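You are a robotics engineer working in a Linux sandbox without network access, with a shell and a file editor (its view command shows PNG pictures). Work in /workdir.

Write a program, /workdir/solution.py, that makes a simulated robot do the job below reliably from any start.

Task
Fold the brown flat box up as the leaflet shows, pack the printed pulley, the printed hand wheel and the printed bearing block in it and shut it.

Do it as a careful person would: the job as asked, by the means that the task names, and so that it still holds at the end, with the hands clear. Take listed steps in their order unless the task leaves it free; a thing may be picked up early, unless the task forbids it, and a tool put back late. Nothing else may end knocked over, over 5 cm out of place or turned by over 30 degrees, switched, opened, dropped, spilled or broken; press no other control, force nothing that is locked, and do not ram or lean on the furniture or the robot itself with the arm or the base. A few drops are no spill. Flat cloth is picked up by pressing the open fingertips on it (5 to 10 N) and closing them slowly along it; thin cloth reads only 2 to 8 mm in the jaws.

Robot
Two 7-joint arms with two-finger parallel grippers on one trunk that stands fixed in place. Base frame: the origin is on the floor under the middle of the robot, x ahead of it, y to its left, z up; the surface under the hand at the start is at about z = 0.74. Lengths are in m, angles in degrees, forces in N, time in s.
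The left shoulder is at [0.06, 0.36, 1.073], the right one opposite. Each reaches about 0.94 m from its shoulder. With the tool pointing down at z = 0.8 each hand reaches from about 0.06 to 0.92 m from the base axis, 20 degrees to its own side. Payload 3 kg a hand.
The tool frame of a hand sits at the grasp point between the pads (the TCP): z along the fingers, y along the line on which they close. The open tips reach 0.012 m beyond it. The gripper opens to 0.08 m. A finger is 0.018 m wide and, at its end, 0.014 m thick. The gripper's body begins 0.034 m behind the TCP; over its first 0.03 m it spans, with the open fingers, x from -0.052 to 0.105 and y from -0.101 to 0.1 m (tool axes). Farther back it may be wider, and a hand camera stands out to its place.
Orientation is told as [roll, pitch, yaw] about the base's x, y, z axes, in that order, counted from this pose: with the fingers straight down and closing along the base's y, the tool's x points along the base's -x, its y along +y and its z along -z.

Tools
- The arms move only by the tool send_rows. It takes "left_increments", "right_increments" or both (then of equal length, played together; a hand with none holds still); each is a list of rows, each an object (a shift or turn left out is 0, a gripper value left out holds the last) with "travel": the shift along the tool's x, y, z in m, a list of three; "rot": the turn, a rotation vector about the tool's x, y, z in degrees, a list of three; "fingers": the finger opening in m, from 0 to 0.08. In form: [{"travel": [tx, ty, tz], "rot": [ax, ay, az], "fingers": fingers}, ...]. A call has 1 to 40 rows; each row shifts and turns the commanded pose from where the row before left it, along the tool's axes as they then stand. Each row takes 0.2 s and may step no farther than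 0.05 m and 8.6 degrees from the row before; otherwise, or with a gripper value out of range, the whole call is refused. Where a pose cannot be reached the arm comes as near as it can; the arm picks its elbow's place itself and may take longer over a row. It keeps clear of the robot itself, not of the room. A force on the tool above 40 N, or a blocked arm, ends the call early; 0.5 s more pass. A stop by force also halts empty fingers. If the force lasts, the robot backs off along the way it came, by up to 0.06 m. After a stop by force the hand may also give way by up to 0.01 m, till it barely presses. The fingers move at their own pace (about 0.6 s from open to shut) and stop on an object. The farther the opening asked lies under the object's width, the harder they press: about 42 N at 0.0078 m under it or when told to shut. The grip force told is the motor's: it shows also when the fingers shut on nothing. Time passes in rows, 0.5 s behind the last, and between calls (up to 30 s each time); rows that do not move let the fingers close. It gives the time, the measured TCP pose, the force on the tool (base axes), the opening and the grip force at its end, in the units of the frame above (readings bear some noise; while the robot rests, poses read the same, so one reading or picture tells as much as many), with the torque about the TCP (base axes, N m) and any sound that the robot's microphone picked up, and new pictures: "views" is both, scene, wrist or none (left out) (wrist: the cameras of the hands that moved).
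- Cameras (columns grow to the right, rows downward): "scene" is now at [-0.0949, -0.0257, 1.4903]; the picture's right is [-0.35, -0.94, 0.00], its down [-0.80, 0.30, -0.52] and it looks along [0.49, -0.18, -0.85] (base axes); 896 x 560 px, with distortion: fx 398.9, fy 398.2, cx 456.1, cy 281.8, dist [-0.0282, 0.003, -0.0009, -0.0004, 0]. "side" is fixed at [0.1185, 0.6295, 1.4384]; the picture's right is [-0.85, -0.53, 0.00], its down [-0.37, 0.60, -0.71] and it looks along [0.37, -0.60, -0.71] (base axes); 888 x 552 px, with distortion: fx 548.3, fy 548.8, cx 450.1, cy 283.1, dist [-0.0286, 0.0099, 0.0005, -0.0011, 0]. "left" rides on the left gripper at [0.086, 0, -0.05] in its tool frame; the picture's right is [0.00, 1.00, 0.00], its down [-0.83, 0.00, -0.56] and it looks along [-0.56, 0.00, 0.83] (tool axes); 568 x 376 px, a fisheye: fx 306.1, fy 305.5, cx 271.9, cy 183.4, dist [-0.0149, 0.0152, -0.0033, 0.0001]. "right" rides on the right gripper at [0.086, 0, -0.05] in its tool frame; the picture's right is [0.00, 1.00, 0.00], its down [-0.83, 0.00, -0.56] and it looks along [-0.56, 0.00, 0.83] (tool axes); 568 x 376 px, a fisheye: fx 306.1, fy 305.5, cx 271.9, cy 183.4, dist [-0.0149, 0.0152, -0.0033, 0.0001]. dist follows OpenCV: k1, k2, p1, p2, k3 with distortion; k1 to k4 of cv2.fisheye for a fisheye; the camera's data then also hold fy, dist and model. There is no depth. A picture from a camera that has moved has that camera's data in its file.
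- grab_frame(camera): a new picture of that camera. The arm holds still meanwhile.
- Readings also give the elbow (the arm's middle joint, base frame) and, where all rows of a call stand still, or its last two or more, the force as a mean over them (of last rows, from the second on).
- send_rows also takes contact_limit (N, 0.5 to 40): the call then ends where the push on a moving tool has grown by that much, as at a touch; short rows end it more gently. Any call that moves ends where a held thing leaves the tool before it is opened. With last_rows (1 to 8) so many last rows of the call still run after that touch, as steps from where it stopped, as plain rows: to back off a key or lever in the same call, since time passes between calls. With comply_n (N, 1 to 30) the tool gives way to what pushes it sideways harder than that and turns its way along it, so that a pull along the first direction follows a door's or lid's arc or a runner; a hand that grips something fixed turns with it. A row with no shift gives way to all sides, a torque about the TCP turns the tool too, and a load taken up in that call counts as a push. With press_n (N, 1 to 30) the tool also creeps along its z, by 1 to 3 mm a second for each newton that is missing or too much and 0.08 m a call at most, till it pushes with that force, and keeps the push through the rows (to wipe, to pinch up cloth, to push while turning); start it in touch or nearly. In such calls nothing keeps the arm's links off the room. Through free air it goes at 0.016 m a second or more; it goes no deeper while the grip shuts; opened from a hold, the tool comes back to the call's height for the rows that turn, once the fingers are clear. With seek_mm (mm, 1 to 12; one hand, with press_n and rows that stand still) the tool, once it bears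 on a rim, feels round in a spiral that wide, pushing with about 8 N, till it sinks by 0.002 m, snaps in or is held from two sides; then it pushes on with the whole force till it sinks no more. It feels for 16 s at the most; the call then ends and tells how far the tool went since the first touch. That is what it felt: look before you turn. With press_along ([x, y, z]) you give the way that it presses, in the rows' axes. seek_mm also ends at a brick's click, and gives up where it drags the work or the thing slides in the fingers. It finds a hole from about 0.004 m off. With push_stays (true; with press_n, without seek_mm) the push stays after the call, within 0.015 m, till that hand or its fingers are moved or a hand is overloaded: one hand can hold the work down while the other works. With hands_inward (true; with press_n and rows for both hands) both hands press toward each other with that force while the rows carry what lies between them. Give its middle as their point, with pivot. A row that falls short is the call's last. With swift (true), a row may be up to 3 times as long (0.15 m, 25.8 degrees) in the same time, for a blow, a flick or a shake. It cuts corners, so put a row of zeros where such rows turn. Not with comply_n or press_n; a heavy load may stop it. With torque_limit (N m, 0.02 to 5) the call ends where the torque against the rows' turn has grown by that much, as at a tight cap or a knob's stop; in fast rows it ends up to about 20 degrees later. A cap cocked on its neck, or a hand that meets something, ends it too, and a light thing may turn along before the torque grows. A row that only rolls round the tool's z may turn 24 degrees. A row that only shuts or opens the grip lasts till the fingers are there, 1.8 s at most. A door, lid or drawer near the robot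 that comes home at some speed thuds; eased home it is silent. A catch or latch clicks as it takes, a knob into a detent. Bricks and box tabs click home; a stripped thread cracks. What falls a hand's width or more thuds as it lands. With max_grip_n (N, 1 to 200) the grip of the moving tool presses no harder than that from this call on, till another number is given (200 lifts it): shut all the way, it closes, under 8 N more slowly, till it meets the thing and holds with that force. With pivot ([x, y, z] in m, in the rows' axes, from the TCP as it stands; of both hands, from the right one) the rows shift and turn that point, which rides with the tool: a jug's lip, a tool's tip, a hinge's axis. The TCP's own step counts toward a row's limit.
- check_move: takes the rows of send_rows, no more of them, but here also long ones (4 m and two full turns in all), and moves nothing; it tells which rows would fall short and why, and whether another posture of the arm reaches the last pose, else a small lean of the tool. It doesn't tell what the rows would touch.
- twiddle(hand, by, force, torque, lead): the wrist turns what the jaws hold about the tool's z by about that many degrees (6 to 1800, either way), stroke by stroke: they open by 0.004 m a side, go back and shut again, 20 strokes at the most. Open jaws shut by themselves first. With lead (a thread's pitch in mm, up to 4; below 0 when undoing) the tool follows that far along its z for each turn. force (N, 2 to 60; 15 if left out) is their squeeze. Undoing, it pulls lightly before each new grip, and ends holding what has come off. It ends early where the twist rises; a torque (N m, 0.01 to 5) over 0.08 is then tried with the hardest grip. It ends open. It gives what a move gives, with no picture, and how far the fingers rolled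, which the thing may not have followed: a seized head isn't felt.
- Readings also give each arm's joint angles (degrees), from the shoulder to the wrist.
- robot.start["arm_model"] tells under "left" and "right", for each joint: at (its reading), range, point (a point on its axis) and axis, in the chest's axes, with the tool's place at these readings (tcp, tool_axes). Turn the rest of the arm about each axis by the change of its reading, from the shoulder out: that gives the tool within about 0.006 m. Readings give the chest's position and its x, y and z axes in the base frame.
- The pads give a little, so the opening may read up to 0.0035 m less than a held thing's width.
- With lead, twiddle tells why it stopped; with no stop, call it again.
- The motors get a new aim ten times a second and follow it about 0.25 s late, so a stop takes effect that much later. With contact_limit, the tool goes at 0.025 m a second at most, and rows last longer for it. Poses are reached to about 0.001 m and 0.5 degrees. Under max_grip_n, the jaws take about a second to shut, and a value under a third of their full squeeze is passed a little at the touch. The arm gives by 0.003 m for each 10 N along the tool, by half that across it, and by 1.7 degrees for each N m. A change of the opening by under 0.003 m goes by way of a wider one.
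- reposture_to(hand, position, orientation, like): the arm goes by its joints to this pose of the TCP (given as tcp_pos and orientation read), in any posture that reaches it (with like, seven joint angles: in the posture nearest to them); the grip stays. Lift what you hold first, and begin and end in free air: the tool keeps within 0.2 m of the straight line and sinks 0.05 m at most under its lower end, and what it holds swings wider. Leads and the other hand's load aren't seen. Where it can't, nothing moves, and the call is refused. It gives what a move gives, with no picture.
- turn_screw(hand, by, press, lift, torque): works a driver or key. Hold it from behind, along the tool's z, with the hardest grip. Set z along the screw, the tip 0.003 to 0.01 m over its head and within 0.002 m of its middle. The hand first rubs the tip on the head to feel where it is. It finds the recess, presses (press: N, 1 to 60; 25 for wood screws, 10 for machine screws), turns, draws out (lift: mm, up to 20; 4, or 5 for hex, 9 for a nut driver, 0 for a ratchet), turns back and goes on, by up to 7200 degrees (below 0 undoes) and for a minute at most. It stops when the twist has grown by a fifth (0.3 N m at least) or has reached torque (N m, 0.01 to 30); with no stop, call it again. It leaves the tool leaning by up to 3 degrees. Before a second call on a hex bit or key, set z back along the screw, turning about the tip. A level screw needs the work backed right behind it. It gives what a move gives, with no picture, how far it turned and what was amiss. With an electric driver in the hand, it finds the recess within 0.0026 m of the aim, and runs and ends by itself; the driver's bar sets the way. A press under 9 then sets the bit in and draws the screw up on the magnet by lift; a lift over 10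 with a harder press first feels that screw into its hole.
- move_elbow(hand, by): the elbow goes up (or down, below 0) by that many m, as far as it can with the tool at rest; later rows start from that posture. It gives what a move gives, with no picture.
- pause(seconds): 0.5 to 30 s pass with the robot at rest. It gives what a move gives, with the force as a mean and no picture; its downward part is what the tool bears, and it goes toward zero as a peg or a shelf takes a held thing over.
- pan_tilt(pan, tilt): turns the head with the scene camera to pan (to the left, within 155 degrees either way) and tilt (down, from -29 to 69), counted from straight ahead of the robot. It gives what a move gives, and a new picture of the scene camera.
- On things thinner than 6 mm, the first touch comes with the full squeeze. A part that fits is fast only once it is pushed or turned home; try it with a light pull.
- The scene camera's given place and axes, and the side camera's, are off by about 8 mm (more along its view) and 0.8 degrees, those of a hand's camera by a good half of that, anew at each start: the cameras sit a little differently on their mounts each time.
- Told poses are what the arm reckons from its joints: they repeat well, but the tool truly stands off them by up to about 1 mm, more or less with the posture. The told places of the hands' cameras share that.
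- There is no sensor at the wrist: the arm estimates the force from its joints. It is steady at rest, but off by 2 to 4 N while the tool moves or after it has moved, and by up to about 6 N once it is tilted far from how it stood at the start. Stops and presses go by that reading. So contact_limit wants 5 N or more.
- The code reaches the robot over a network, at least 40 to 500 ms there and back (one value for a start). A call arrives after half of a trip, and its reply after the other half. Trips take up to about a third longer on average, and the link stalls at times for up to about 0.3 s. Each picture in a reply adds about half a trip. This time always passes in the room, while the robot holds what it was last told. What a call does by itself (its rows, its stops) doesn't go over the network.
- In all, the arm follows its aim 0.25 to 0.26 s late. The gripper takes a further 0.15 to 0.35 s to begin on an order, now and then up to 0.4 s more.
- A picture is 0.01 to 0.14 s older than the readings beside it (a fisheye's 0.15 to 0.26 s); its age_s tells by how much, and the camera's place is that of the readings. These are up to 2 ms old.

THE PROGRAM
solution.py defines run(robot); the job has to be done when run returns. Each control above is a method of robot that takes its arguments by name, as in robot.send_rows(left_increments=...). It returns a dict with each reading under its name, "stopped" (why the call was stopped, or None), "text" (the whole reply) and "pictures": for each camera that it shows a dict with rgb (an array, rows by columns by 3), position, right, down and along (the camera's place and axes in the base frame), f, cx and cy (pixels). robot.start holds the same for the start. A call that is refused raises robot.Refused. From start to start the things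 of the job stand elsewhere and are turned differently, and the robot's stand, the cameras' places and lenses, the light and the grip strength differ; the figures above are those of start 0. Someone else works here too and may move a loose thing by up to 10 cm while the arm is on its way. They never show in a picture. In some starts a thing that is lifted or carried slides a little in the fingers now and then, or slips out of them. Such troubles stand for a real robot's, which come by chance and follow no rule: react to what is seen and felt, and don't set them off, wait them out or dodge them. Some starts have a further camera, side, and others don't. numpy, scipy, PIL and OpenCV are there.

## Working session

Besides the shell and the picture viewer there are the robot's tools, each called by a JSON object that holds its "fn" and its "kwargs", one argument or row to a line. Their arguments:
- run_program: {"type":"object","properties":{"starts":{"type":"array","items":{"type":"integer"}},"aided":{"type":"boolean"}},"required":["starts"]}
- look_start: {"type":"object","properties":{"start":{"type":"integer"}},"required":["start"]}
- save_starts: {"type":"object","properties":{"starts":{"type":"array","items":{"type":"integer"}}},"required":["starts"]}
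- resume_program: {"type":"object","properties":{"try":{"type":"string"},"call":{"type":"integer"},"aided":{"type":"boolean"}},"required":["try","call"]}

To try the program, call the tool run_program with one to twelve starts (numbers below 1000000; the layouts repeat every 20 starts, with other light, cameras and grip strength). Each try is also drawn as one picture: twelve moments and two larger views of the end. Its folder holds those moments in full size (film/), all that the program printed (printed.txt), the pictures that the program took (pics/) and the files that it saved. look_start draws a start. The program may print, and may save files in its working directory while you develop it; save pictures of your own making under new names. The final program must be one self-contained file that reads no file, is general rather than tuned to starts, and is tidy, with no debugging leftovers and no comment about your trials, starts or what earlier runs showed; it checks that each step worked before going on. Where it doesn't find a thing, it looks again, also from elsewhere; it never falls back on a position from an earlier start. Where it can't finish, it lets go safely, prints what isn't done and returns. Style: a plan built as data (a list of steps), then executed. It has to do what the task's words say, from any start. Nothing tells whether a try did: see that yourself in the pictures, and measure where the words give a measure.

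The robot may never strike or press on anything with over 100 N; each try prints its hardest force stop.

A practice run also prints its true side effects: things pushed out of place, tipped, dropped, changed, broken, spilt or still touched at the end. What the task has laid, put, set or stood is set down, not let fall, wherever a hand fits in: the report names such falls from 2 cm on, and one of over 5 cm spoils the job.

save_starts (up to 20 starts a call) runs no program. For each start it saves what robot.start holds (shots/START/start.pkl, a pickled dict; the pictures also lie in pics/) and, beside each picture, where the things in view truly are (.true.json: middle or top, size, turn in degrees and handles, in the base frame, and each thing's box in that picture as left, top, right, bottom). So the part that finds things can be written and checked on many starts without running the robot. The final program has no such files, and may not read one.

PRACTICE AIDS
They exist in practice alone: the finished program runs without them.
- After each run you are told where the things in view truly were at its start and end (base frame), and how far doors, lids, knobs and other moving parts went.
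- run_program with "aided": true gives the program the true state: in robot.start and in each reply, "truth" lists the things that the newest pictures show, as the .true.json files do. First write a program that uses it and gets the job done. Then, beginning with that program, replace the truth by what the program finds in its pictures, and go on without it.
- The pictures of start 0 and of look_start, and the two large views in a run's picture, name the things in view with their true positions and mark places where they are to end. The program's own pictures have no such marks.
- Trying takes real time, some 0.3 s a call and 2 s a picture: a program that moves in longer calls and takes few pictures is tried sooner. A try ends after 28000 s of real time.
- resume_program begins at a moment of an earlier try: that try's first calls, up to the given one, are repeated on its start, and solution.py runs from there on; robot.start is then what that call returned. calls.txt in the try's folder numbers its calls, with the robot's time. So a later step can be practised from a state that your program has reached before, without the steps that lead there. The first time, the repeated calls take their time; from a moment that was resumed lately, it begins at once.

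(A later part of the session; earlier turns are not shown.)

```bash
cd /workdir; cat dev/plan.py; cat dev/build.sh; cat dev/show.sh
```

```text
# ---------------------------------------------------------------- the plan

# A step's action and its check are each a method of the job, followed by its arguments.
Step = namedtuple('Step', 'name action check')
PLAN = [
    Step('find the flat box', (Job.survey,), (Job.found,)),
    Step('fold the near side up', (Job.fold_side, 'near'), (Job.stands, 'near side', 76)),
    Step('make room for the walls', (Job.slide, 'walls'), (Job.in_place, 'walls')),
    Step('fold the far side up', (Job.fold_side, 'far'), (Job.stands, 'far side', 76)),
    *[Step(f'fold the {where} {end} ear in', (Job.fold_ear, where, end), (Job.stands, f'{where} {end} ear', 68))
      for end in ALONG for where in ACROSS],
    Step('raise the front wall', (Job.raise_front,), (Job.front_raised,)),
    Step('roll the front wall over and lock it', (Job.roll_front,), (Job.front_locked,)),
    *[Step(f'pack the {name}', (Job.pack, name), (Job.packed, name)) for name in PARTS],
    Step('make room for the wings', (Job.slide, 'wings'), (Job.in_place, 'wings')),
    Step('fold the far wing in', (Job.fold_far_wing,), (Job.stands, 'far wing', 83)),
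    Step('fold the near wing in', (Job.fold_near_wing,), (Job.stands, 'near wing', 83)),
    Step('make room for the lid', (Job.slide, 'lid'), (Job.in_place, 'lid')),
    Step('fold the flap in', (Job.fold_flap,), (Job.stands, 'flap', 52)),
    Step('raise the back wall and shut the lid', (Job.shut,), (Job.is_shut,)),
]
ATTEMPTS = 5


def attempt(job, step, task):
    """Runs a step's action or check; after a trouble the hands let go."""
    method, *arguments = task
    try:
        return method(job, *arguments)
    except (Trouble, job.robot.Refused) as trouble:
        print(f'{step.name}: {trouble}')
        job.let_go()


def run(robot):
    job = Job(robot)
    for number, step in enumerate(PLAN):
        for _ in range(ATTEMPTS):
            attempt(job, step, step.action)
            if attempt(job, step, step.check):
                break
        else:
            job.let_go()
            print('Not done:', '; '.join(left.name for left in PLAN[number:]))
            return
    print('The box is folded, packed and shut.')
#!/bin/bash
# build.sh final | build.sh dev [UNTIL [RUN:CALL ...]] : dev = with logging; RUN:CALL = moments that may be resumed (RUN like 049_start22)
cd /workdir
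if [ "$1" = final ]; then cat dev/core.py dev/vision.py dev/steps.py dev/plan.py > solution.py; python3 -m py_compile solution.py; exit; fi
shift
python3 - "$@" > /tmp/head.py <<'P'
import sys,json,glob,os,re
print()
if sys.argv[1:] and sys.argv[1]: print('UNTIL=%s'%sys.argv[1])
if os.environ.get('TRIES'): print('ATTEMPTS=%s'%os.environ['TRIES'])
S=[]
for a in sys.argv[2:]:
    run,call=a.split(':'); call=int(call); d=glob.glob('runs/%s*'%run)[0]
    st=[j for j in map(json.loads,open(d+'/state.jsonl')) if j['call']<=call][-1]
    m=re.search(r'^-- %d \w+ \n(.*?)(?=^-- |\Z)'%call,open(d+'/text.txt').read(),re.S|re.M); c=m and re.search(r'clock: ([\d.]+)',m.group(1))
    k=call
    while not c:
        k-=1; c=re.search(r'^-- %d \w+ \nclock: ([\d.]+)'%k,open(d+'/text.txt').read(),re.M)
    S.append((float(c.group(1)),call,st))
print('STATES=%r'%S)
P
cat dev/core.py dev/vision.py dev/steps.py dev/plan.py /tmp/head.py dev/dbg.py $EXTRA > solution.py; python3 -m py_compile solution.py
#!/bin/bash
# show.sh RUN[_startN]... : step summary (F=1: only failures) ; show.sh -v RUN[_startN] FROM TO : all moves between two calls
cd /workdir
if [ "$1" = -v ]; then awk -v a=$3 -v b=$4 '/^ *>?c[0-9]+/{n=$1; gsub(/[^0-9]/,"",n)} n+0>=a&&n+0<=b' runs/$2*/log.txt | sed 's/^  //; s/ t[0-9]* / /; s/stopped in row.*its limit at//; s/(the readings are[^|]*//' | cut -c1-${W:-200}; exit; fi
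for r in "$@"; do for d in runs/${r}*; do echo "== $d"; awk '/^>/{c=$1; next} /^</{$1=c; print; next} /^!/{print; next} /heard: [^c]/{print}' $d/log.txt | sed 's/fold the //; s/ sh\([01]\)/ \1/; s/a move was cut short: stopped in//; s/the force on the tool passed its limit//' | { [ -n "$F" ] && grep -v " ok " || cat; } | cut -c1-${W:-150}; grep -A12 Traceback $d/printed.txt | tail -6; done; done
```

```bash
cd /workdir; sed -n 1,350p dev/steps.py
```

```text
# ---------------------------------------------------------------- the hands, in the box's frame

CLEAR = 0.13                # finger ends at this height pass over the walls
REST = {'left': pose(0.55, 0.5, 0.96, -90), 'right': pose(0.55, -0.3, 0.96, 90)}
POSTURE = {'left': [-45, 1, 29, 133, 0, 46, -106], 'right': [-12, -1, 19, 136, 0, 45, -83]}
AWAY = {'left': 1, 'right': -1}
OTHER = {'left': 'right', 'right': 'left'}


class Panel:
    """A flat panel as one finger works on it: `crease` is the point of its crease in line with the finger."""

    def __init__(self, crease, outward, length, yaw, face=FINGER_Y):
        self.crease, self.outward = np.array(crease, float), np.array(outward, float)
        self.length, self.yaw, self.face = length, yaw, face

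    def finger(self, out, up, lean=(0, 0)):
        """The hand with its foremost lower edge so far out from the crease and so high."""
        p = pose(*(self.crease + self.outward * (out + self.face)), up, self.yaw, lean)
        return raised(p, corner_drop(p))


class Hands:
    """Moves and touches that the steps are made of."""

    def __init__(self, robot):
        self.robot, self.arms, self.box, self.gripper = robot, Arms(robot), Frame(0, 0, 0), None

    def at(self, hand):
        return self.box.into(self.arms.aim[hand])

    def reached(self, hand):
        return self.box.into(self.arms.measured(hand))

    def lag(self, hand):
        return (self.reached(hand) - self.at(hand))[:3]

    def felt(self, hand):
        force = self.arms.force(hand)
        return np.r_[force[:2] @ turn2(self.box.yaw), force[2]]

    def go(self, step=0.04, turn=8.0, options=None, **ways):
        """Moves hands along poses; tells whether a touch that was asked for ended the move."""
        ways, options = {hand: [self.box.out(p) for p in poses] for hand, poses in ways.items()}, options or {}
        stopped = self.arms.move(ways, step, turn, **options)
        for _ in range(3):
            if stopped and 'left the tool' in stopped:
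                stopped = self.arms.move({hand: poses[-1:] for hand, poses in ways.items()}, step, turn, **options)
        if 'out of reach' in self.arms.last['text'] or stopped and ('contact_limit' not in options or '40 N' in stopped):
            raise Trouble(f'a move was cut short: {stopped or "out of reach"}')
        return bool(stopped)

    def over(self, hand, goal, height=CLEAR):
        """The way up, across and down to a pose."""
        now, top = self.at(hand), max(height, goal[2])
        return [changed(now, z=max(now[2], top)), changed(goal, z=top), goal]

    def easy_yaw(self, hand, yaw):
        """Of a yaw and its opposite, the one nearer to the middle of the wrist's range, as the arm stands."""
        middle = self.at(hand)[3] - AWAY[hand] * (self.arms.joints(hand)[6] + 45)
        return middle + (yaw - middle + 90) % 180 - 90

    def rest(self, *hands):
        """Takes hands up and out of the way, and their arms back to the usual posture."""
        ways = {hand: [changed(self.at(hand), z=max(CLEAR, self.at(hand)[2])), self.box.into(REST[hand])]
                for hand in hands if np.abs(self.arms.aim[hand] - REST[hand]).max() > 1e-6}
        if ways:
            self.go(**ways)
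        self.gripper = None
        for hand in ways:
            if np.abs(self.arms.joints(hand) - POSTURE[hand]).max() > 12 or np.abs(self.lag(hand)).max() > 0.003:
                self.arms.reposture(hand, REST[hand], POSTURE[hand])

    def let_go(self):
        """Sets down what a hand carries, opens what grips, and draws both hands up."""
        for hand in HANDS:
            self.arms.settle(hand)
            gripping = hand == self.gripper and self.arms.width(hand) - self.at(hand)[6] > 0.0012
            if gripping and self.arms.width(hand) > 0.03:
                self.arms.move({hand: [self.box.out(changed(self.at(hand), z=0.01))]}, contact_limit=7)
            if gripping:
                self.arms.move({hand: [changed(self.arms.aim[hand], jaws=min(0.08, self.arms.width(hand) + 0.045))]},
                               max_grip_n=200)
        self.arms.move({hand: [raised(self.arms.aim[hand], np.clip(0.2 - self.at(hand)[2], 0.01, 0.13))] for hand in HANDS}, step=0.015)

    def loaded(self, hand, p, force):
        """Where to aim so that the hand stands at p while this force acts on it."""
        R = turn2(self.box.yaw)
        give = self.arms.give(hand, np.r_[R @ force[:2], force[2]])
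        return p - np.r_[give[:2] @ R, give[2], 0, 0, 0, 0]

    def pin(self, hand, spot, drag=(0, 0), newtons=26, level=CARD, hover=0.002):
        """Presses the card on the table and keeps on pressing; drags on it against the other hand's push."""
        want = np.r_[-np.array(drag, float), newtons]
        self.arms.settle(hand)
        self.go(**{hand: [changed(spot, z=level + corner_drop(spot) + hover)]}, step=0.02)
        idle, touch = self.felt(hand), changed(spot, z=level + 0.5 * corner_drop(spot))
        way = [touch, self.loaded(hand, touch, 0.8 * want)]
        for _ in range(4):
            self.go(**{hand: way}, step=0.004)
            lack = want - (self.felt(hand) - idle)
            if np.abs(lack).max() < 3:
                return
            way = [self.loaded(hand, way[-1], np.clip(lack, -9, 9))]
        if abs(lack[2]) > 7:
            raise Trouble('the card could not be held down')

    def feel_floor(self, hand, panel):
        """A height just clear of the table, from a light touch on the flat panel."""
        spot = panel.finger(panel.length - 0.012, 0)
        self.go(**{hand: [changed(spot, z=CARD + 0.003)]}, step=0.015)
        self.arms.settle(hand)
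        for depth in (0.0015, 0.003, 0.0045):
            self.go(**{hand: [changed(spot, z=CARD - depth)]}, step=0.0015)
            top = self.reached(hand)[2]
            if top - (CARD - depth) > 0.0012:
                self.go(**{hand: [changed(spot, z=0.008)]})
                return top - CARD + 0.0009
        raise Trouble('no card under the fingers')

    def feel_rim(self, hand, panel, floor):
        """Comes down beside a panel and in until it touches; tells how far out its rim is."""
        outside = panel.length + 0.005
        self.go(**{hand: [panel.finger(outside, np.clip(self.at(hand)[2], 0.008, 0.04)), panel.finger(outside, floor + 0.0015)]},
                step=0.015)
        self.arms.settle(hand)
        self.go(**{hand: [panel.finger(outside, floor)]}, step=0.001)
        idle = self.felt(hand)
        for out in panel.length - np.arange(0, 0.0121, 0.002):
            self.go(**{hand: [panel.finger(out, floor)]}, step=0.0015)
            lag = self.lag(hand)[:2] @ panel.outward
            if lag / 0.0004 + (self.felt(hand) - idle)[:2] @ panel.outward > 5.5:
                return out + lag
        raise Trouble('the rim of a panel was not felt')

    def bears(self, hand, panel):
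        """Whether a panel holds the hand back from moving inward."""
        return (self.lag(hand) / 0.0004 + self.felt(hand))[:2] @ panel.outward > min(6, 0.32 / panel.length)

    def lift_panel(self, hand, panel, floor, top=34, bite=11, hold=0):
        """Lifts a flat panel by friction on its rim, so that it keeps a small angle; tells how far off its rim lay."""
        for lower in (0, 0.0002, 0.0003, 0.0003, 0.0004, 0.0004):
            shift = self.feel_rim(hand, panel, floor - lower) - panel.length
            way = []
            for a in np.linspace(0, top, 7):
                p = panel.finger(shift + panel.length * cosd(a), floor - lower + panel.length * sind(a))
                way.append(self.loaded(hand, p, np.r_[panel.outward * bite, -0.25 * bite * (a > 0)]))
            self.go(**{hand: way}, step=0.0025)
            held = self.bears(hand, panel)
            if held and hold:
                self.arms.pause(hold)
            self.go(**{hand: [panel.finger(panel.length + 0.008, panel.length * sind(top))]}, step=0.015)
            if held:
                return shift
        raise Trouble('a panel could not be lifted')

    def sweep_panel(self, hand, panel, floor, top, reach, lean=(0, 0), start=10, hold=6, firmly=False):
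        """Pushes a lifted panel over and holds it there until the crease has set; `firmly` presses it to its stop."""
        L = panel.length
        shift = self.feel_rim(hand, panel, floor) - L * cosd(start) if start < 20 else 0
        if abs(shift) > 0.008:
            raise Trouble('a panel is not where it was')
        way = []
        for a in np.linspace(start, top, int((top - start) / 10) + 2):
            if a < 90:
                out, up = L * cosd(a) + CARD / 2 * sind(a), np.clip(L * sind(a) - 0.008, floor + 0.001, reach)
                if start >= 20:
                    up = min(up, np.interp(a, [55, 88], [0.012, reach]))
                force = np.r_[panel.outward * np.interp(a, [20, 60], [10, 6]), np.interp(a, [20, 70], [-2, 0])]
            else:
                out, up = reach * cosd(a) + CARD / 2 * sind(a), CARD / 2 + reach * sind(a) - CARD / 2 * cosd(a)
                out -= firmly * np.interp(a, [100, top], [0, 0.005])
                force = 0.2 / reach * np.r_[panel.outward * sind(a), -cosd(a)]
            p = panel.finger(shift + out, up, np.array(lean) * np.interp(out, [0.01, 0.035], [1, 0]))
            way.append((a, self.loaded(hand, p, force)))
        self.go(**{hand: [p for a, p in way]}, step=0.007)
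        for _ in range(4 * firmly):
            if self.lag(hand)[2] < 0.005:
                self.go(**{hand: [raised(self.at(hand), -0.0025)]}, step=0.0025)
        self.arms.pause(hold)
        self.go(**{hand: [way[-1][1]]}, step=0.003)
        self.go(**{hand: [p for a, p in way[::-1] if a >= 70] + [panel.finger(L + 0.008, reach + 0.005)]}, step=0.015)

    def start_panel(self, hand, panel, top, reach, lean=(0, 0), hold=2):
        """Folds a panel that lies flat."""
        self.go(**{hand: [panel.finger(panel.length + 0.006, 0.04)]})
        floor = self.feel_floor(hand, panel)
        self.lift_panel(hand, panel, floor)
        self.sweep_panel(hand, panel, floor, top, reach, lean, hold=hold)

    def finish_panel(self, hand, panel, top, reach, lean, **how):
        """Folds on a panel that stands up a little."""
        self.go(**{hand: [panel.finger(panel.length + 0.008, 0.04), panel.finger(panel.length + 0.008, 0.01)]})
        self.sweep_panel(hand, panel, 0.004, top, reach, lean, start=25, **how)


# ---------------------------------------------------------------- looking

HEAD_AIMS = ((8, 52), (25, 45), (-15, 52))
VIEW_HEIGHT, VIEW_LEAN, VIEW_REACH = 0.18, 22, 0.68


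class Eyes(Hands):
    """Keeps the box's place and the angles of its panels up to date."""

    def __init__(self, robot):
        super().__init__(robot)
        self.angles, self.mounts = {}, {camera: np.zeros(6) for camera in MOUNT_SPREAD}
        self.scene = self.table = None

    def picture(self, camera):
        around = (0.5, 0.1)
        if camera != 'scene':
            around = self.arms.aim[camera][:2]
            self.arms.pause(0.5)
        return Picture(camera, self.robot.grab_frame(camera=camera)['pictures'][camera], self.mounts, around)

    def view(self, target, yaw=0):
        """A picture from the right hand's camera, looking down on a place on the table from as near as it reaches."""
        ahead = turn2(yaw) @ (1, 0)
        tips = target + 0.027 * ahead
        wrist = tips + 0.11 * ahead - SHOULDER['right']
        back = wrist * min(0, VIEW_REACH / np.linalg.norm(wrist) - 1)
        goal = pose(*(tips + 0.45 * back), TABLE_Z + VIEW_HEIGHT, yaw, VIEW_LEAN * ahead + 110 * back, 0.08)
        self.go(right=self.over('right', self.box.into(goal)))
        return self.picture('right')

    def expect_unmoved(self):
        """Raises if card shows where the last look had bare table."""
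        fresh = self.picture('scene').card() * self.scene.bare()
        if cv2.morphologyEx(fresh, cv2.MORPH_OPEN, np.ones((2, 2), np.uint8)).sum() > 80:
            raise Trouble('the box has been moved')

    def approach(self, **goals):
        """Brings hands over their work, and makes sure that the box is still under them."""
        self.go(**{hand: self.over(hand, goal) for hand, goal in goals.items()})
        self.expect_unmoved()

    def survey(self):
        """Finds the flat box, and corrects the cameras' mounts by its outline."""
        self.rest(*HANDS)
        for pan, tilt in HEAD_AIMS:
            self.arms.last = self.robot.pan_tilt(pan=pan, tilt=tilt)
            self.scene = self.picture('scene')
            box, _, share = fit_box([self.scene], search_box(self.scene, {}), {}, {}, True, (0.03, 0.02, 0.012, 0.006, 0.003))
            if share > 0.5:
                break
        else:
            raise Trouble('the flat box was not found')
        pictures = [self.scene] + [self.view(box.point((0, 0.04)), yaw) for yaw in (180, 90, 0)]
        self.rest('right')
        self.expect_unmoved()
        self.box, _, share = fit_box(pictures, box, {}, {}, True)
        if share < 0.5:
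            raise Trouble('the pictures of the box do not agree')
        self.table = Table(self.scene, self.box, {})

    def found(self):
        return self.table is not None

    def look(self, shapes=({},), at=0.0):
        """Looks at the box anew. `shapes` are the angles that the last step may have left, the likeliest first.

        The hand's camera takes a closer look at this place along the box, unless that is None."""
        self.rest(*HANDS)
        self.scene = self.picture('scene')
        pictures, box = [self.scene], self.box
        for searched in (False, True):
            shape = best_shape(pictures, box, self.angles, shapes)
            if searched:
                box = search_box(self.scene, {**self.angles, **shape})
            box, _, share = fit_box(pictures, box, {**self.angles, **shape}, {}, searches=(0.03, 0.02, 0.012, 0.006))
            if share > 0.5:
                break
        if at is not None:
            pictures.append(self.view(box.point((0, at))))
            self.rest('right')
        shape = best_shape(pictures, box, self.angles, shapes)
        loose = {**{name: 3 for name, angle in self.angles.items() if angle}, **{name: 12 for name in shape}}
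        box, angles, share = fit_box(pictures, box, {**self.angles, **shape}, loose, searches=(0.012, 0.006, 0.003, 0.003))
        if share < 0.5:
            raise Trouble('the box was not recognised')
        self.box, self.angles = box, angles
        self.table = Table(self.scene, box, angles)

    def stands(self, name, least):
        """Looks whether a panel stays folded up by this angle."""
        self.look([{name: a} for a in sorted(range(0, 111, 10), key=lambda a: abs(a - least - 10))],
                  at=np.mean(PANELS[name][3], axis=0)[1])
        return self.angles[name] >= least


# ---------------------------------------------------------------- the steps

# Where the box is best laid for a stretch of the work, between which bounds the arms can do that work, and which
# rectangles (x, y to x, y in the box's frame) want free table.
Stage = namedtuple('Stage', 'best low high room')
STAGES = {'walls': Stage((0.46, 0.12), (0.36, 0.02), (0.5, 0.28), [(-0.075, -0.15, 0.24, 0.2), (-0.075, -0.2, 0.09, 0.31)]),
          'wings': Stage((0.47, -0.07), (0.36, -0.09), (0.49, 0.0), [(-0.075, 0.15, 0.23, 0.36), (-0.075, -0.13, 0.11, 0.15)]),
          'lid': Stage((0.47, -0.07), (0.42, -0.09), (0.49, 0.0), [(-0.075, -0.19, 0.14, 0.4)])}
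LID_REACH = FLAP_Y - END_Y
GRIP_Z = 0.01
FLOOR_HOLD = pose(-0.035, 0.048, 0.03, -90, (12, 8))


class Job(Eyes):
    curled = False

    def place_for(self, stage):
        """The place with the most room, also between the front wall and the parts that still lie about."""
        best, low, high, room = STAGES[stage]
        room = [Grid(r[:2], r[2:], 0.005).xy for r in room]
        about = [place.xy for name, place in self.table.parts.items() if not self.holds(name)]

        def cost(xy):
            lack = sum(1 - ROOM.read(self.table.top, xy + points).mean() for points in room)
            crowding = sum(max(0, np.interp(abs(x), [0.05, 0.07, 0.115, 0.135, 0.17, 0.2], [0.27, 0.235, 0.235, 0.18, 0.18, -1]) + y)
                           for x, y in np.reshape(about, (-1, 2)) - xy)
            return 30 * lack + 10 * crowding + np.linalg.norm(xy - best)

        return Frame(*min(Grid(low, np.add(high, 0.001), 0.01).xy.reshape(-1, 2), key=cost), 0)

    def lies_at(self, goal):
        return np.linalg.norm(self.box.xy - goal.xy) < 0.02 and abs(wrap(self.box.yaw - goal.yaw)) < 7

    def slide(self, stage):
        """Takes the box by its near side and slides it to its place, turning it where it is farthest from its neighbours."""
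        goal, angle = self.place_for(stage), self.angles['near side']
        if self.lies_at(goal):
            return
        grip = pose(-SIDE_X - 0.032 * cosd(angle), -0.03, CARD / 2 + 0.032 * sind(angle), 90, (angle - 90, 0), 0.035)
        above = grip + np.array([-0.05 * cosd(angle), 0, 0.05, 0, 0, 0, 0])
        self.approach(right=above)
        self.go(right=[grip], step=0.02)
        self.grip_card('right', changed(grip, jaws=0))
        turning = min(self.box.xy[0], goal.xy[0]), max(self.box.xy[1], goal.xy[1])
        way = [Frame(*turning, self.box.yaw), Frame(*turning, goal.yaw), goal]
        self.go(right=[self.box.into(place.out(changed(grip, jaws=0))) for place in way], step=0.012, turn=3)
        self.box = goal
        self.go(right=[grip])
        self.go(right=[above])

    def in_place(self, stage):
        self.look()
        return self.lies_at(self.place_for(stage))

    def grip_card(self, hand, grip, thickness=CARD):
        self.gripper = hand
```

```bash
cd /workdir; sed -n 351,700p dev/steps.py
```

```text
        self.go(**{hand: [grip]}, step=0.004)
        if not -0.002 < self.arms.width(hand) - thickness < 0.003:
            raise Trouble('the jaws did not close on the card as they should')

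    def fold_side(self, where):
        sx, hand = ACROSS[where], {'near': 'right', 'far': 'left'}[where]
        s, holder = AWAY[hand], OTHER[hand]
        hold = pose(-sx * 0.025, -s * 0.045, 0.03, 0, (-sx * 12, -s * 18))
        middle, end = (Panel((sx * SIDE_X, s * y), (sx, 0), SIDE_L, -s * 90) for y in (0.018, 0.066))
        self.approach(**{holder: hold, hand: changed(middle.finger(SIDE_L + 0.006, 0.1), y=s * 0.05)})
        self.pin(holder, hold, (sx * 4, 0))
        if self.angles.get(where + ' side', 0) < 25:
            self.start_panel(hand, middle, 66, 0.036)
        self.finish_panel(hand, end, 140, 0.041, (0, s * 11), hold=9, firmly=True)

    def fold_ear(self, where, end):
        """Takes an ear in the jaws and turns it about its crease."""
        sx, sy, side, top = ACROSS[where], ALONG[end], self.angles[where + ' side'], 152
        hand = 'left' if (where, end) == ('far', 'back') else 'right'
        hold = pose(0, -0.17, 0.03, 90, jaws=0.07) if hand == 'left' else pose(0.055, 0.295, 0.03, -90, (15, 12))
        up, out = np.array([sx * cosd(side), 0, sind(side)]), np.array([sx * sind(side), 0, -cosd(side)])
        root = np.array([sx * SIDE_X, sy * SIDE_Y, CARD / 2]) + 0.03 * up
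        self.go(**{OTHER[hand]: self.over(OTHER[hand], hold),
                   hand: self.over(hand, pose(*root[:2], CLEAR, self.at(hand)[3], jaws=0.03))})
        first = self.easy_yaw(hand, 90 + sx * sy * top / 2) - sx * sy * top / 2

        def grip(a, jaws, lift=0.0):
            p = root + 0.045 * (np.array([0, sy * cosd(a), 0]) - out * sind(a)) + lift * up
            return pose(*p, first + sx * sy * a, (sx * (90 - side), 0), jaws)

        start = max(0, self.angles.get(f'{where} {end} ear', 0))
        self.approach(**{hand: grip(start, 0.03, 0.05)})
        self.pin(OTHER[hand], hold, newtons=24)
        self.arms.settle(hand)
        self.go(**{hand: [grip(start, 0.03)]}, step=0.02)
        self.grip_card(hand, grip(start, 0.001))
        self.go(**{hand: [grip(a, 0.001) for a in np.linspace(start, top, 20)[1:]]}, turn=8.2)
        self.arms.pause(5)
        self.go(**{hand: [grip(a, 0.001) for a in np.linspace(top, 92, 9)[1:]]})
        self.go(**{hand: [grip(92, 0.025)]})
        self.go(**{hand: [grip(92, 0.025, 0.055)]}, step=0.02)

    def raise_front(self):
        front = Panel((0, -END_Y), (0, -1), FRONT_L, 0)
        self.approach(left=FLOOR_HOLD, right=front.finger(FRONT_L - 0.012, 0.06))
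        self.pin('left', FLOOR_HOLD, (0, -3))
        floor = self.feel_floor('right', front)
        shift = self.lift_panel('right', front, floor, top=28, hold=3)
        self.go(right=[front.finger(FRONT_L + 0.005, 0.01), front.finger(FRONT_L + 0.005, floor + 0.0015)], step=0.015)
        self.arms.settle('right')
        self.go(right=[front.finger(FRONT_L + 0.004, floor), pusher(0, floor, shift)], step=0.0015)
        self.go(right=[pusher(a, floor, shift) for a in (5, 10, 15, 20, 25, 30, 40, 50, 60, 70, 80, 90)], step=0.005)
        self.arms.pause(4)
        self.go(right=[pusher(a, floor, shift) for a in (75, 60, 45, 35)] + [front.finger(FRONT_L + 0.005, 0.07)], step=0.015)

    def roll_front(self):
        """Rolls the front wall's inner half over the ears and down to the floor, and presses its tabs into their slots."""
        if self.front_doubled():
            self.approach(right=roller(-0.0695, 0.08, 0, 0.04))
        else:
            self.curl_front()
            self.double_front()
        self.latch_front()

    def curl_front(self):
        """Folds the wall's top over. It presses the ears down, which stands the sides upright; easing off lets them slip under it."""
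        start, hook = min(30, self.angles['front'] - 15), roller(-0.165, 0.068, 40, 0.05)
        self.approach(left=FLOOR_HOLD, right=hook if self.curled else changed(pusher(start, jaws=0.024), y=-0.235))
        self.pin('left', FLOOR_HOLD, (0, -3))
        self.arms.settle('right')
        if self.curled:
            way = [(-0.058, 0.068, 40, 0.05), (-0.079, 0.062, 42, 0.024), (-0.079, 0.05, 40, 0.023), (-0.079, 0.056, 40, 0.023),
                   (-0.078, 0.049, 36, 0.023)]
        else:
            self.go(right=[pusher(a, jaws=0.024) for a in np.linspace(start, 100, 8)], step=0.006)
            way = [(y, z, 25, 0.024) for y, z in ((-0.077, 0.074), (-0.072, 0.067), (-0.082, 0.063), (-0.081, 0.055), (-0.079, 0.048),
                                                  (-0.077, 0.055), (-0.0745, 0.049))]
        self.curled = True
        for spot in way:
            self.go(right=[roller(*spot)], step=0.005)

    def double_front(self):
        """Wipes the inner wall down and pinches it to the outer one; the arm helps the jaws by pulling against the held lid."""
        hold = pose(0, 0.2, 0.03, -90, (15, 0))
        self.go(left=self.over('left', hold))
        self.pin('left', hold, (0, 3), 28)
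        for spot in ((-0.0625, 0.047, 25, 0.036), (-0.06, 0.038, 12, 0.036), (-0.0586, 0.026, 0, 0.036), (-0.0635, 0.0135, 0, 0.031)):
            if self.lag('right')[2] > 0.009:
                raise Trouble('the inner wall sits on the ears')
            self.go(right=[roller(*spot)], step=0.004)
        self.gripper = 'right'
        self.go(right=[roller(-0.071, 0.0145, 0, 0.023), roller(-0.078, 0.0145, 0, 0.016), roller(-0.0895, 0.0145)], step=0.002)
        for pull in (0.004, 0.008, 0.012, 0.015):
            if self.arms.width('right') > 0.0105:
                self.go(right=[roller(-0.0895 - pull, 0.015)], step=0.002)
                self.arms.pause(2)
        self.go(right=[roller(-0.0895, 0.0145)], step=0.004)
        self.rest('left')

    def latch_front(self):
        """With the doubled wall between the jaws, presses on it with the palm until the tabs click; then with the finger ends."""
        pinch, top, clicks = roller(-0.0895, 0.0145), pose(0, -0.088, 0.1, 90), self.arms.clicks
        if self.at('right')[2] > 0.03:
            self.go(right=[changed(pinch, jaws=0.04)], step=0.02)
        self.grip_card('right', pinch, 3 * CARD)
        self.go(right=[pinch], options={'max_grip_n': 6})
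        for z in (0.002, -0.001, -0.003, -0.005, -0.006):
            if self.arms.clicks < clicks + 2 and self.felt('right')[2] < 29:
                self.go(right=[changed(pinch, z=z)], step=0.002)
                self.arms.pause(2)
        self.go(right=[changed(pinch, z=0.007)], step=0.004)
        self.go(right=[changed(pinch, z=0.007, jaws=0.05)], options={'max_grip_n': 200})
        self.go(right=[changed(pinch, z=0.1, jaws=0.05), top, changed(top, z=0.06)], step=0.02)
        self.go(right=[changed(top, z=0.044)], step=0.002)
        self.arms.pause(3)
        self.go(right=[changed(top, z=0.07)], step=0.01)

    def front_raised(self):
        self.look([{'front': f, 'top': t} for t in (0, 25, 50) for f in range(60, -1, -10)], at=-0.12)
        return self.angles['front'] > 22

    def front_locked(self):
        rolled = [{'front': f, 'top': t, 'inner': i} for t, i in ((90, 90), (50, 0), (25, 0), (50, 40)) for f in range(90, -1, -10)]
        self.look(rolled, at=-0.07)
        return self.front_doubled() and self.arms.clicks >= 2

    def front_doubled(self):
        return self.angles['front'] > 82 and self.angles['top'] + self.angles.get('inner', 0) > 160

    def holds(self, name, gap=-0.02):
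        """Whether a part lies in the box, this far from its walls."""
        place = self.table.parts.get(name)
        return bool(place) and (np.abs(self.box.local(place.point(outline_of(PARTS[name])))) < (0.085 - gap, 0.084 - gap)).all()

    def locate(self, name):
        """A part's place: from the scene camera or else from the hand's, which looks round the box for it."""
        if name in self.table.parts:
            return self.table.parts[name]
        for spot in ((0, 0), (0.12, -0.25), (-0.06, -0.25), (0.2, 0), (0, 0.25)):
            target = self.box.point(spot)
            place = find_part(self.view(target), PARTS[name], Grid(target - 0.25, target + 0.25, 0.002))
            if place:
                return place
        raise Trouble(f'the {name} was not found')

    def grip_for(self, name, place):
        """A grip across a part with room for the fingers; close to the shoulder the wrist leans away from it."""
        part, inside = PARTS[name], np.abs(self.box.local(place.xy)).max() < SIDE_X
        jaws = min(0.08, part.width + (0.014 if inside else 0.028))
        fingers = np.array([(x, s * y) for x in (-FINGER_X, FINGER_X) for y in (jaws / 2, jaws / 2 + FINGER_Y) for s in (-1, 1)])

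        def merit(yaw):
            points = Frame(*place.xy, self.box.yaw + yaw).point(fingers)
            walls = (np.abs(self.box.local(points)) - (0.087, 0.089)).max(axis=1) * (-1 if inside else 1)
            room = min(self.table.gap(points, name), walls.min() - 0.004, 0.012)
            return room + 0.01 * ROOM.read(self.table.top, points).mean() - 0.00005 * abs(yaw)

        yaws = range(-60, 121, 15) if part.length == part.width else [(place.yaw - self.box.yaw + 60) % 180 - 60]
        yaw, radial = max(yaws, key=merit), self.box.local(place.xy) - self.box.local(SHOULDER['right'])
        ahead = turn2(yaw) @ (1, 0)
        lean = np.interp(np.linalg.norm(radial), [0.28, 0.35], [13, 0]) * (ahead @ radial > 0)
        return pose(*self.box.local(place.xy), GRIP_Z + CARD * inside, yaw, lean * ahead, jaws)

    def spot_for(self, name):
        """A part's own place in the box, or the nearest one that is free for it and the fingers."""
        part = PARTS[name]
        points = np.vstack([outline_of(part), [(x, s * (part.width / 2 + 0.02)) for x in (-FINGER_X, FINGER_X) for s in (-1, 1)]])

        def merit(xy):
            room = min(self.table.gap(self.box.point(xy + points), name), 0.08 - np.abs(xy + points).max(), 0.004)
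            return room - 0.02 * np.linalg.norm(xy - part.place)

        return max(Grid((-0.05, -0.05), (0.051, 0.051), 0.004).xy.reshape(-1, 2), key=merit)

    def pack(self, name):
        part, place = PARTS[name], self.locate(name)
        for _ in range(4):
            grip = self.grip_for(name, place)
            self.go(right=self.over('right', changed(grip, z=0.062), 0.1))
            seen = find_part(self.picture('right'), part, Grid(place.xy - 0.15, place.xy + 0.15, 0.001))
            if not seen:
                raise Trouble(f'the {name} is gone from under the hand')
            moved, place = np.linalg.norm(seen.xy - place.xy), seen
            if moved < 0.015:
                break
        else:
            raise Trouble(f'the {name} does not lie still')
        grip = self.grip_for(name, place)
        self.go(right=[changed(grip, z=0.062), changed(grip, z=0.032)], step=0.02)
        if self.go(right=[grip], step=0.005, options={'contact_limit': 8}):
            raise Trouble(f'the fingers met something beside the {name}')
        down = pose(*self.spot_for(name), GRIP_Z + CARD - 0.0005, 0, (np.hypot(*grip[4:6]), 0))
        self.gripper = 'right'
        carry = np.linspace(changed(grip, jaws=0), down, 10)
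        carry[:, 2] = np.interp(np.abs(carry[:, :2]).max(axis=1), [0.16, 0.22], [0.078, 0.045])
        for way, step in (([changed(grip, jaws=0)], 0.01), ([changed(grip, z=0.025, jaws=0)], 0.004), (carry, 0.025), ([changed(down, z=0.036)], 0.02)):
            self.go(right=way, step=step)
            if abs(self.arms.width('right') - part.width) > 0.008:
                raise Trouble(f'the {name} is not in the jaws')
        self.go(right=[down], step=0.004, options={'contact_limit': 7})
        opened = changed(self.at('right'), jaws=self.arms.width('right') + 0.012)
        self.go(right=[opened])
        self.go(right=[changed(opened, z=0.09)], step=0.025)

    def packed(self, name):
        self.look(at=None)
        if self.holds(name):
            place = find_part(self.view(self.box.xy), PARTS[name], Grid(self.box.xy - 0.12, self.box.xy + 0.12, 0.001))
            self.table.parts[name] = place or self.table.parts[name]
        return self.holds(name, 0.005)

    def fold_far_wing(self):
        hold, wing = pose(-0.018, 0.205, 0.03, 90, (-18, -8)), Panel((WING_X, 0.276), (1, 0), WING_L, -90)
        self.approach(right=hold, left=changed(wing.finger(WING_L + 0.006, 0.1), y=0.33))
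        self.pin('right', hold, (5, 0))
        if self.angles.get('far wing', 0) < 25:
            self.start_panel('left', wing, 156, 0.034, (0, 14), hold=6)
        else:
            self.finish_panel('left', wing, 160, 0.034, (0, 14))

    def fold_near_wing(self):
        near, wide = pose(0.014, 0.285, 0.03, 0, (14, 18)), pose(0.03, 0.302, 0.03, 0, (14, 18))
        wing, flat = Panel((-WING_X, 0.212), (-1, 0), WING_L, 90), self.angles.get('near wing', 0) < 25
        self.approach(left=near if flat else wide, right=changed(wing.finger(WING_L + 0.006, 0.1), y=0.18))
        if flat:
            self.pin('left', near, (-5, 0))
            self.start_panel('right', wing, 68, 0.03)
            self.go(left=[changed(near, z=0.015), changed(wide, z=0.015)], step=0.015)
        self.pin('left', wide, (-3, 0), 28)
        self.finish_panel('right', wing, 162, 0.035, (0, -18))

    def fold_flap(self):
        """Folds the flap only so far that it keeps some spring, with which it holds the lid shut."""
        hold = pose(0.025, 0.207, 0.03, 90, (0, -5))
        lifted, pushed = Panel((-0.028, FLAP_Y), (0, 1), FLAP_L, 0), Panel((0, FLAP_Y), (0, 1), FLAP_L, -90, FINGER_X)
        flat = self.angles.get('flap', 0) < 25
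        start = (lifted if flat else pushed).finger(FLAP_L + 0.008, 0.06)
        self.approach(right=hold, left=start)
        self.pin('right', hold, (0, 4))
        if flat:
            floor = self.feel_floor('left', lifted)
            self.lift_panel('left', lifted, floor)
            self.go(left=[changed(start, y=start[1] + 0.02, z=0.1), pushed.finger(FLAP_L + 0.02, 0.1), pushed.finger(FLAP_L + 0.008, 0.03)])
            self.sweep_panel('left', pushed, floor + 0.001, 114, 0.032, (0, 20))
        else:
            self.finish_panel('left', pushed, 116, 0.032, (0, 20))

    def shut(self):
        self.raise_lid()
        self.lean_lid()
        self.tuck_flap()

    def raise_lid(self):
        """With the box held down by its front wall, takes the flap and swings the back wall up until it keeps an angle."""
        def grip(a, jaws, up=0.022):
            lean = 90 - self.angles['flap'] - 0.72 * a
            return pose(0, END_Y + LID_REACH * cosd(a) + up * sind(lean), CARD / 2 + LID_REACH * sind(a) + up * cosd(lean), 0,
                        (0, lean), jaws)

        hold = pose(0, -0.081, WALL + 0.003, 90, (0, -35))
        hold = raised(hold, 0.5 * corner_drop(hold))
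        self.approach(right=raised(hold, 0.02), left=grip(0, 0.036, 0.065))
        self.arms.settle('right')
        self.go(right=[hold, self.loaded('right', hold, np.array([0, 0, 14]))], step=0.004)
        self.arms.settle('left')
        self.go(left=[grip(0, 0.036)], step=0.02)
        self.grip_card('left', grip(0, 0))
        self.go(left=[grip(a, 0) for a in np.linspace(0, 72, 13)[1:]], step=0.015)
        self.arms.pause(3)
        self.go(left=[grip(a, 0) for a in np.linspace(72, 26, 5)[1:]], step=0.025)
        self.go(left=[grip(26, 0.036)])
        self.go(left=[grip(26, 0.036, 0.065)])

    def lean_lid(self):
        """Pushes the lid from behind until the back wall stands and the lid leans over the box."""
        def leaner(y, z, lean, jaws):
            """The hand with the lower outer edge of its foremost finger at y, z."""
            span = FINGER_Y + jaws / 2
            return pose(0, y + span * cosd(lean), z - span * sind(lean), 0, (0, lean), jaws)

        def swing(a, jaws):
            return leaner(END_Y + LID_REACH * cosd(a), LID_REACH * sind(a) - np.interp(a, [50, 90], [0.008, 0.03]),
                          np.interp(a, [40, 90], [32, 42]), jaws)

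        behind = leaner(END_Y + LID_REACH + 0.01, 0.06, 32, 0)
        self.go(left=[changed(behind, z=self.at('left')[2]), behind])
        self.go(left=[swing(a, 0) for a in (18, 24, 30, 36, 43, 50, 60)], step=0.012)
        self.go(left=[swing(60, jaws) for jaws in np.arange(0.01, 0.081, 0.01)] + [swing(a, 0.08) for a in (70, 80, 90)], step=0.012)
        self.go(left=[leaner(END_Y - r * cosd(a) + CARD / 2 * sind(a), WALL + r * sind(a) + CARD / 2 * cosd(a), 44, 0.08)
                      for a, r in ((80, 0.13), (70, 0.115), (60, 0.1), (50, 0.09), (45, 0.085))], step=0.008)
        self.go(left=[astride(40)], step=0.005)

    def tuck_flap(self):
        """Lowers the lid while the other hand pushes the flap in behind the front wall."""
        def tucker(y, z=0.065):
            return pose(0, y - FINGER_X * cosd(18), z - FINGER_X * sind(18), 90, (0, -18))

        def lower(angles, newtons):
            self.go(left=[self.loaded('left', astride(a), np.array([0, 0.5, newtons])) for a in angles], step=0.003, turn=1.2)

        now = self.at('right')
        self.go(right=[raised(now, 0.012), changed(now, y=-0.15, z=0.07), tucker(-0.135, 0.04)], step=0.02)
        self.arms.settle('right')
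        lower((30, 24, 19), 3)
        self.go(right=[tucker(-0.115, 0.04), tucker(-END_Y - CARD / 2, 0.04)], step=0.004)
        self.go(right=[tucker(-0.108, 0.04), tucker(-0.112), tucker(-0.078)], step=0.004)
        lower((16, 12), 5)
        self.go(right=[tucker(-0.12)], step=0.01)
        lower((8, 4, 0, -2), 6)
        self.arms.pause(6)
        self.go(left=[raised(self.at('left'), 0.012)], step=0.002)
        self.go(left=[raised(self.at('left'), 0.08)], step=0.015)

    def is_shut(self):
        self.look([{'back': 90, 'lid': a, 'flap': 90} for a in (90, 85, 80, 70, 60, 45, 30, 15)]
                  + [{'back': b, 'lid': a} for b in range(80, -1, -10) for a in (60, 45, 30, 15, 0)], at=None)
        return self.angles['back'] > 80 and self.angles['back'] + self.angles['lid'] > 176


def roller(y, z, lean=0, jaws=0.0):
    """The hand at the front wall, with the lower edge of its inner pad at y, z."""
    return pose(0, y - jaws / 2 * cosd(lean), z - jaws / 2 * sind(lean), 0, (0, -lean), jaws)


def pusher(a, floor=0.0, shift=0.0, jaws=0.0):
    """The hand under the front wall's rim while the wall rises to this angle."""
    r, lean = shift + np.interp(a, [0, 20, 45, 60, 100], [0.105, 0.101, 0.095, 0.092, 0.089]), np.interp(a, [30, 90], [0, 25])
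    return roller(-END_Y - r * cosd(a) - FINGER_Y * cosd(lean), floor + r * sind(a) - FINGER_Y * sind(lean), lean, jaws)


def astride(a, low=0.04):
    """The open hand with one finger behind the back wall and the other on the lid, which stands open by this angle."""
    back = np.array([END_Y + CARD / 2, low])
    hinge = np.array([END_Y + CARD / 2 * sind(a), WALL + CARD / 2 * cosd(a)])
    along = np.array([-cosd(a), sind(a)])
    ahead = (back - hinge) @ along
    front = hinge + along * (ahead + np.sqrt(0.08 ** 2 - (back - hinge) @ (back - hinge) + ahead ** 2))
    return pose(0, *(back + front) / 2, 0, (0, np.degrees(np.arctan2(front[1] - back[1], back[0] - front[0]))), 0.08)
```

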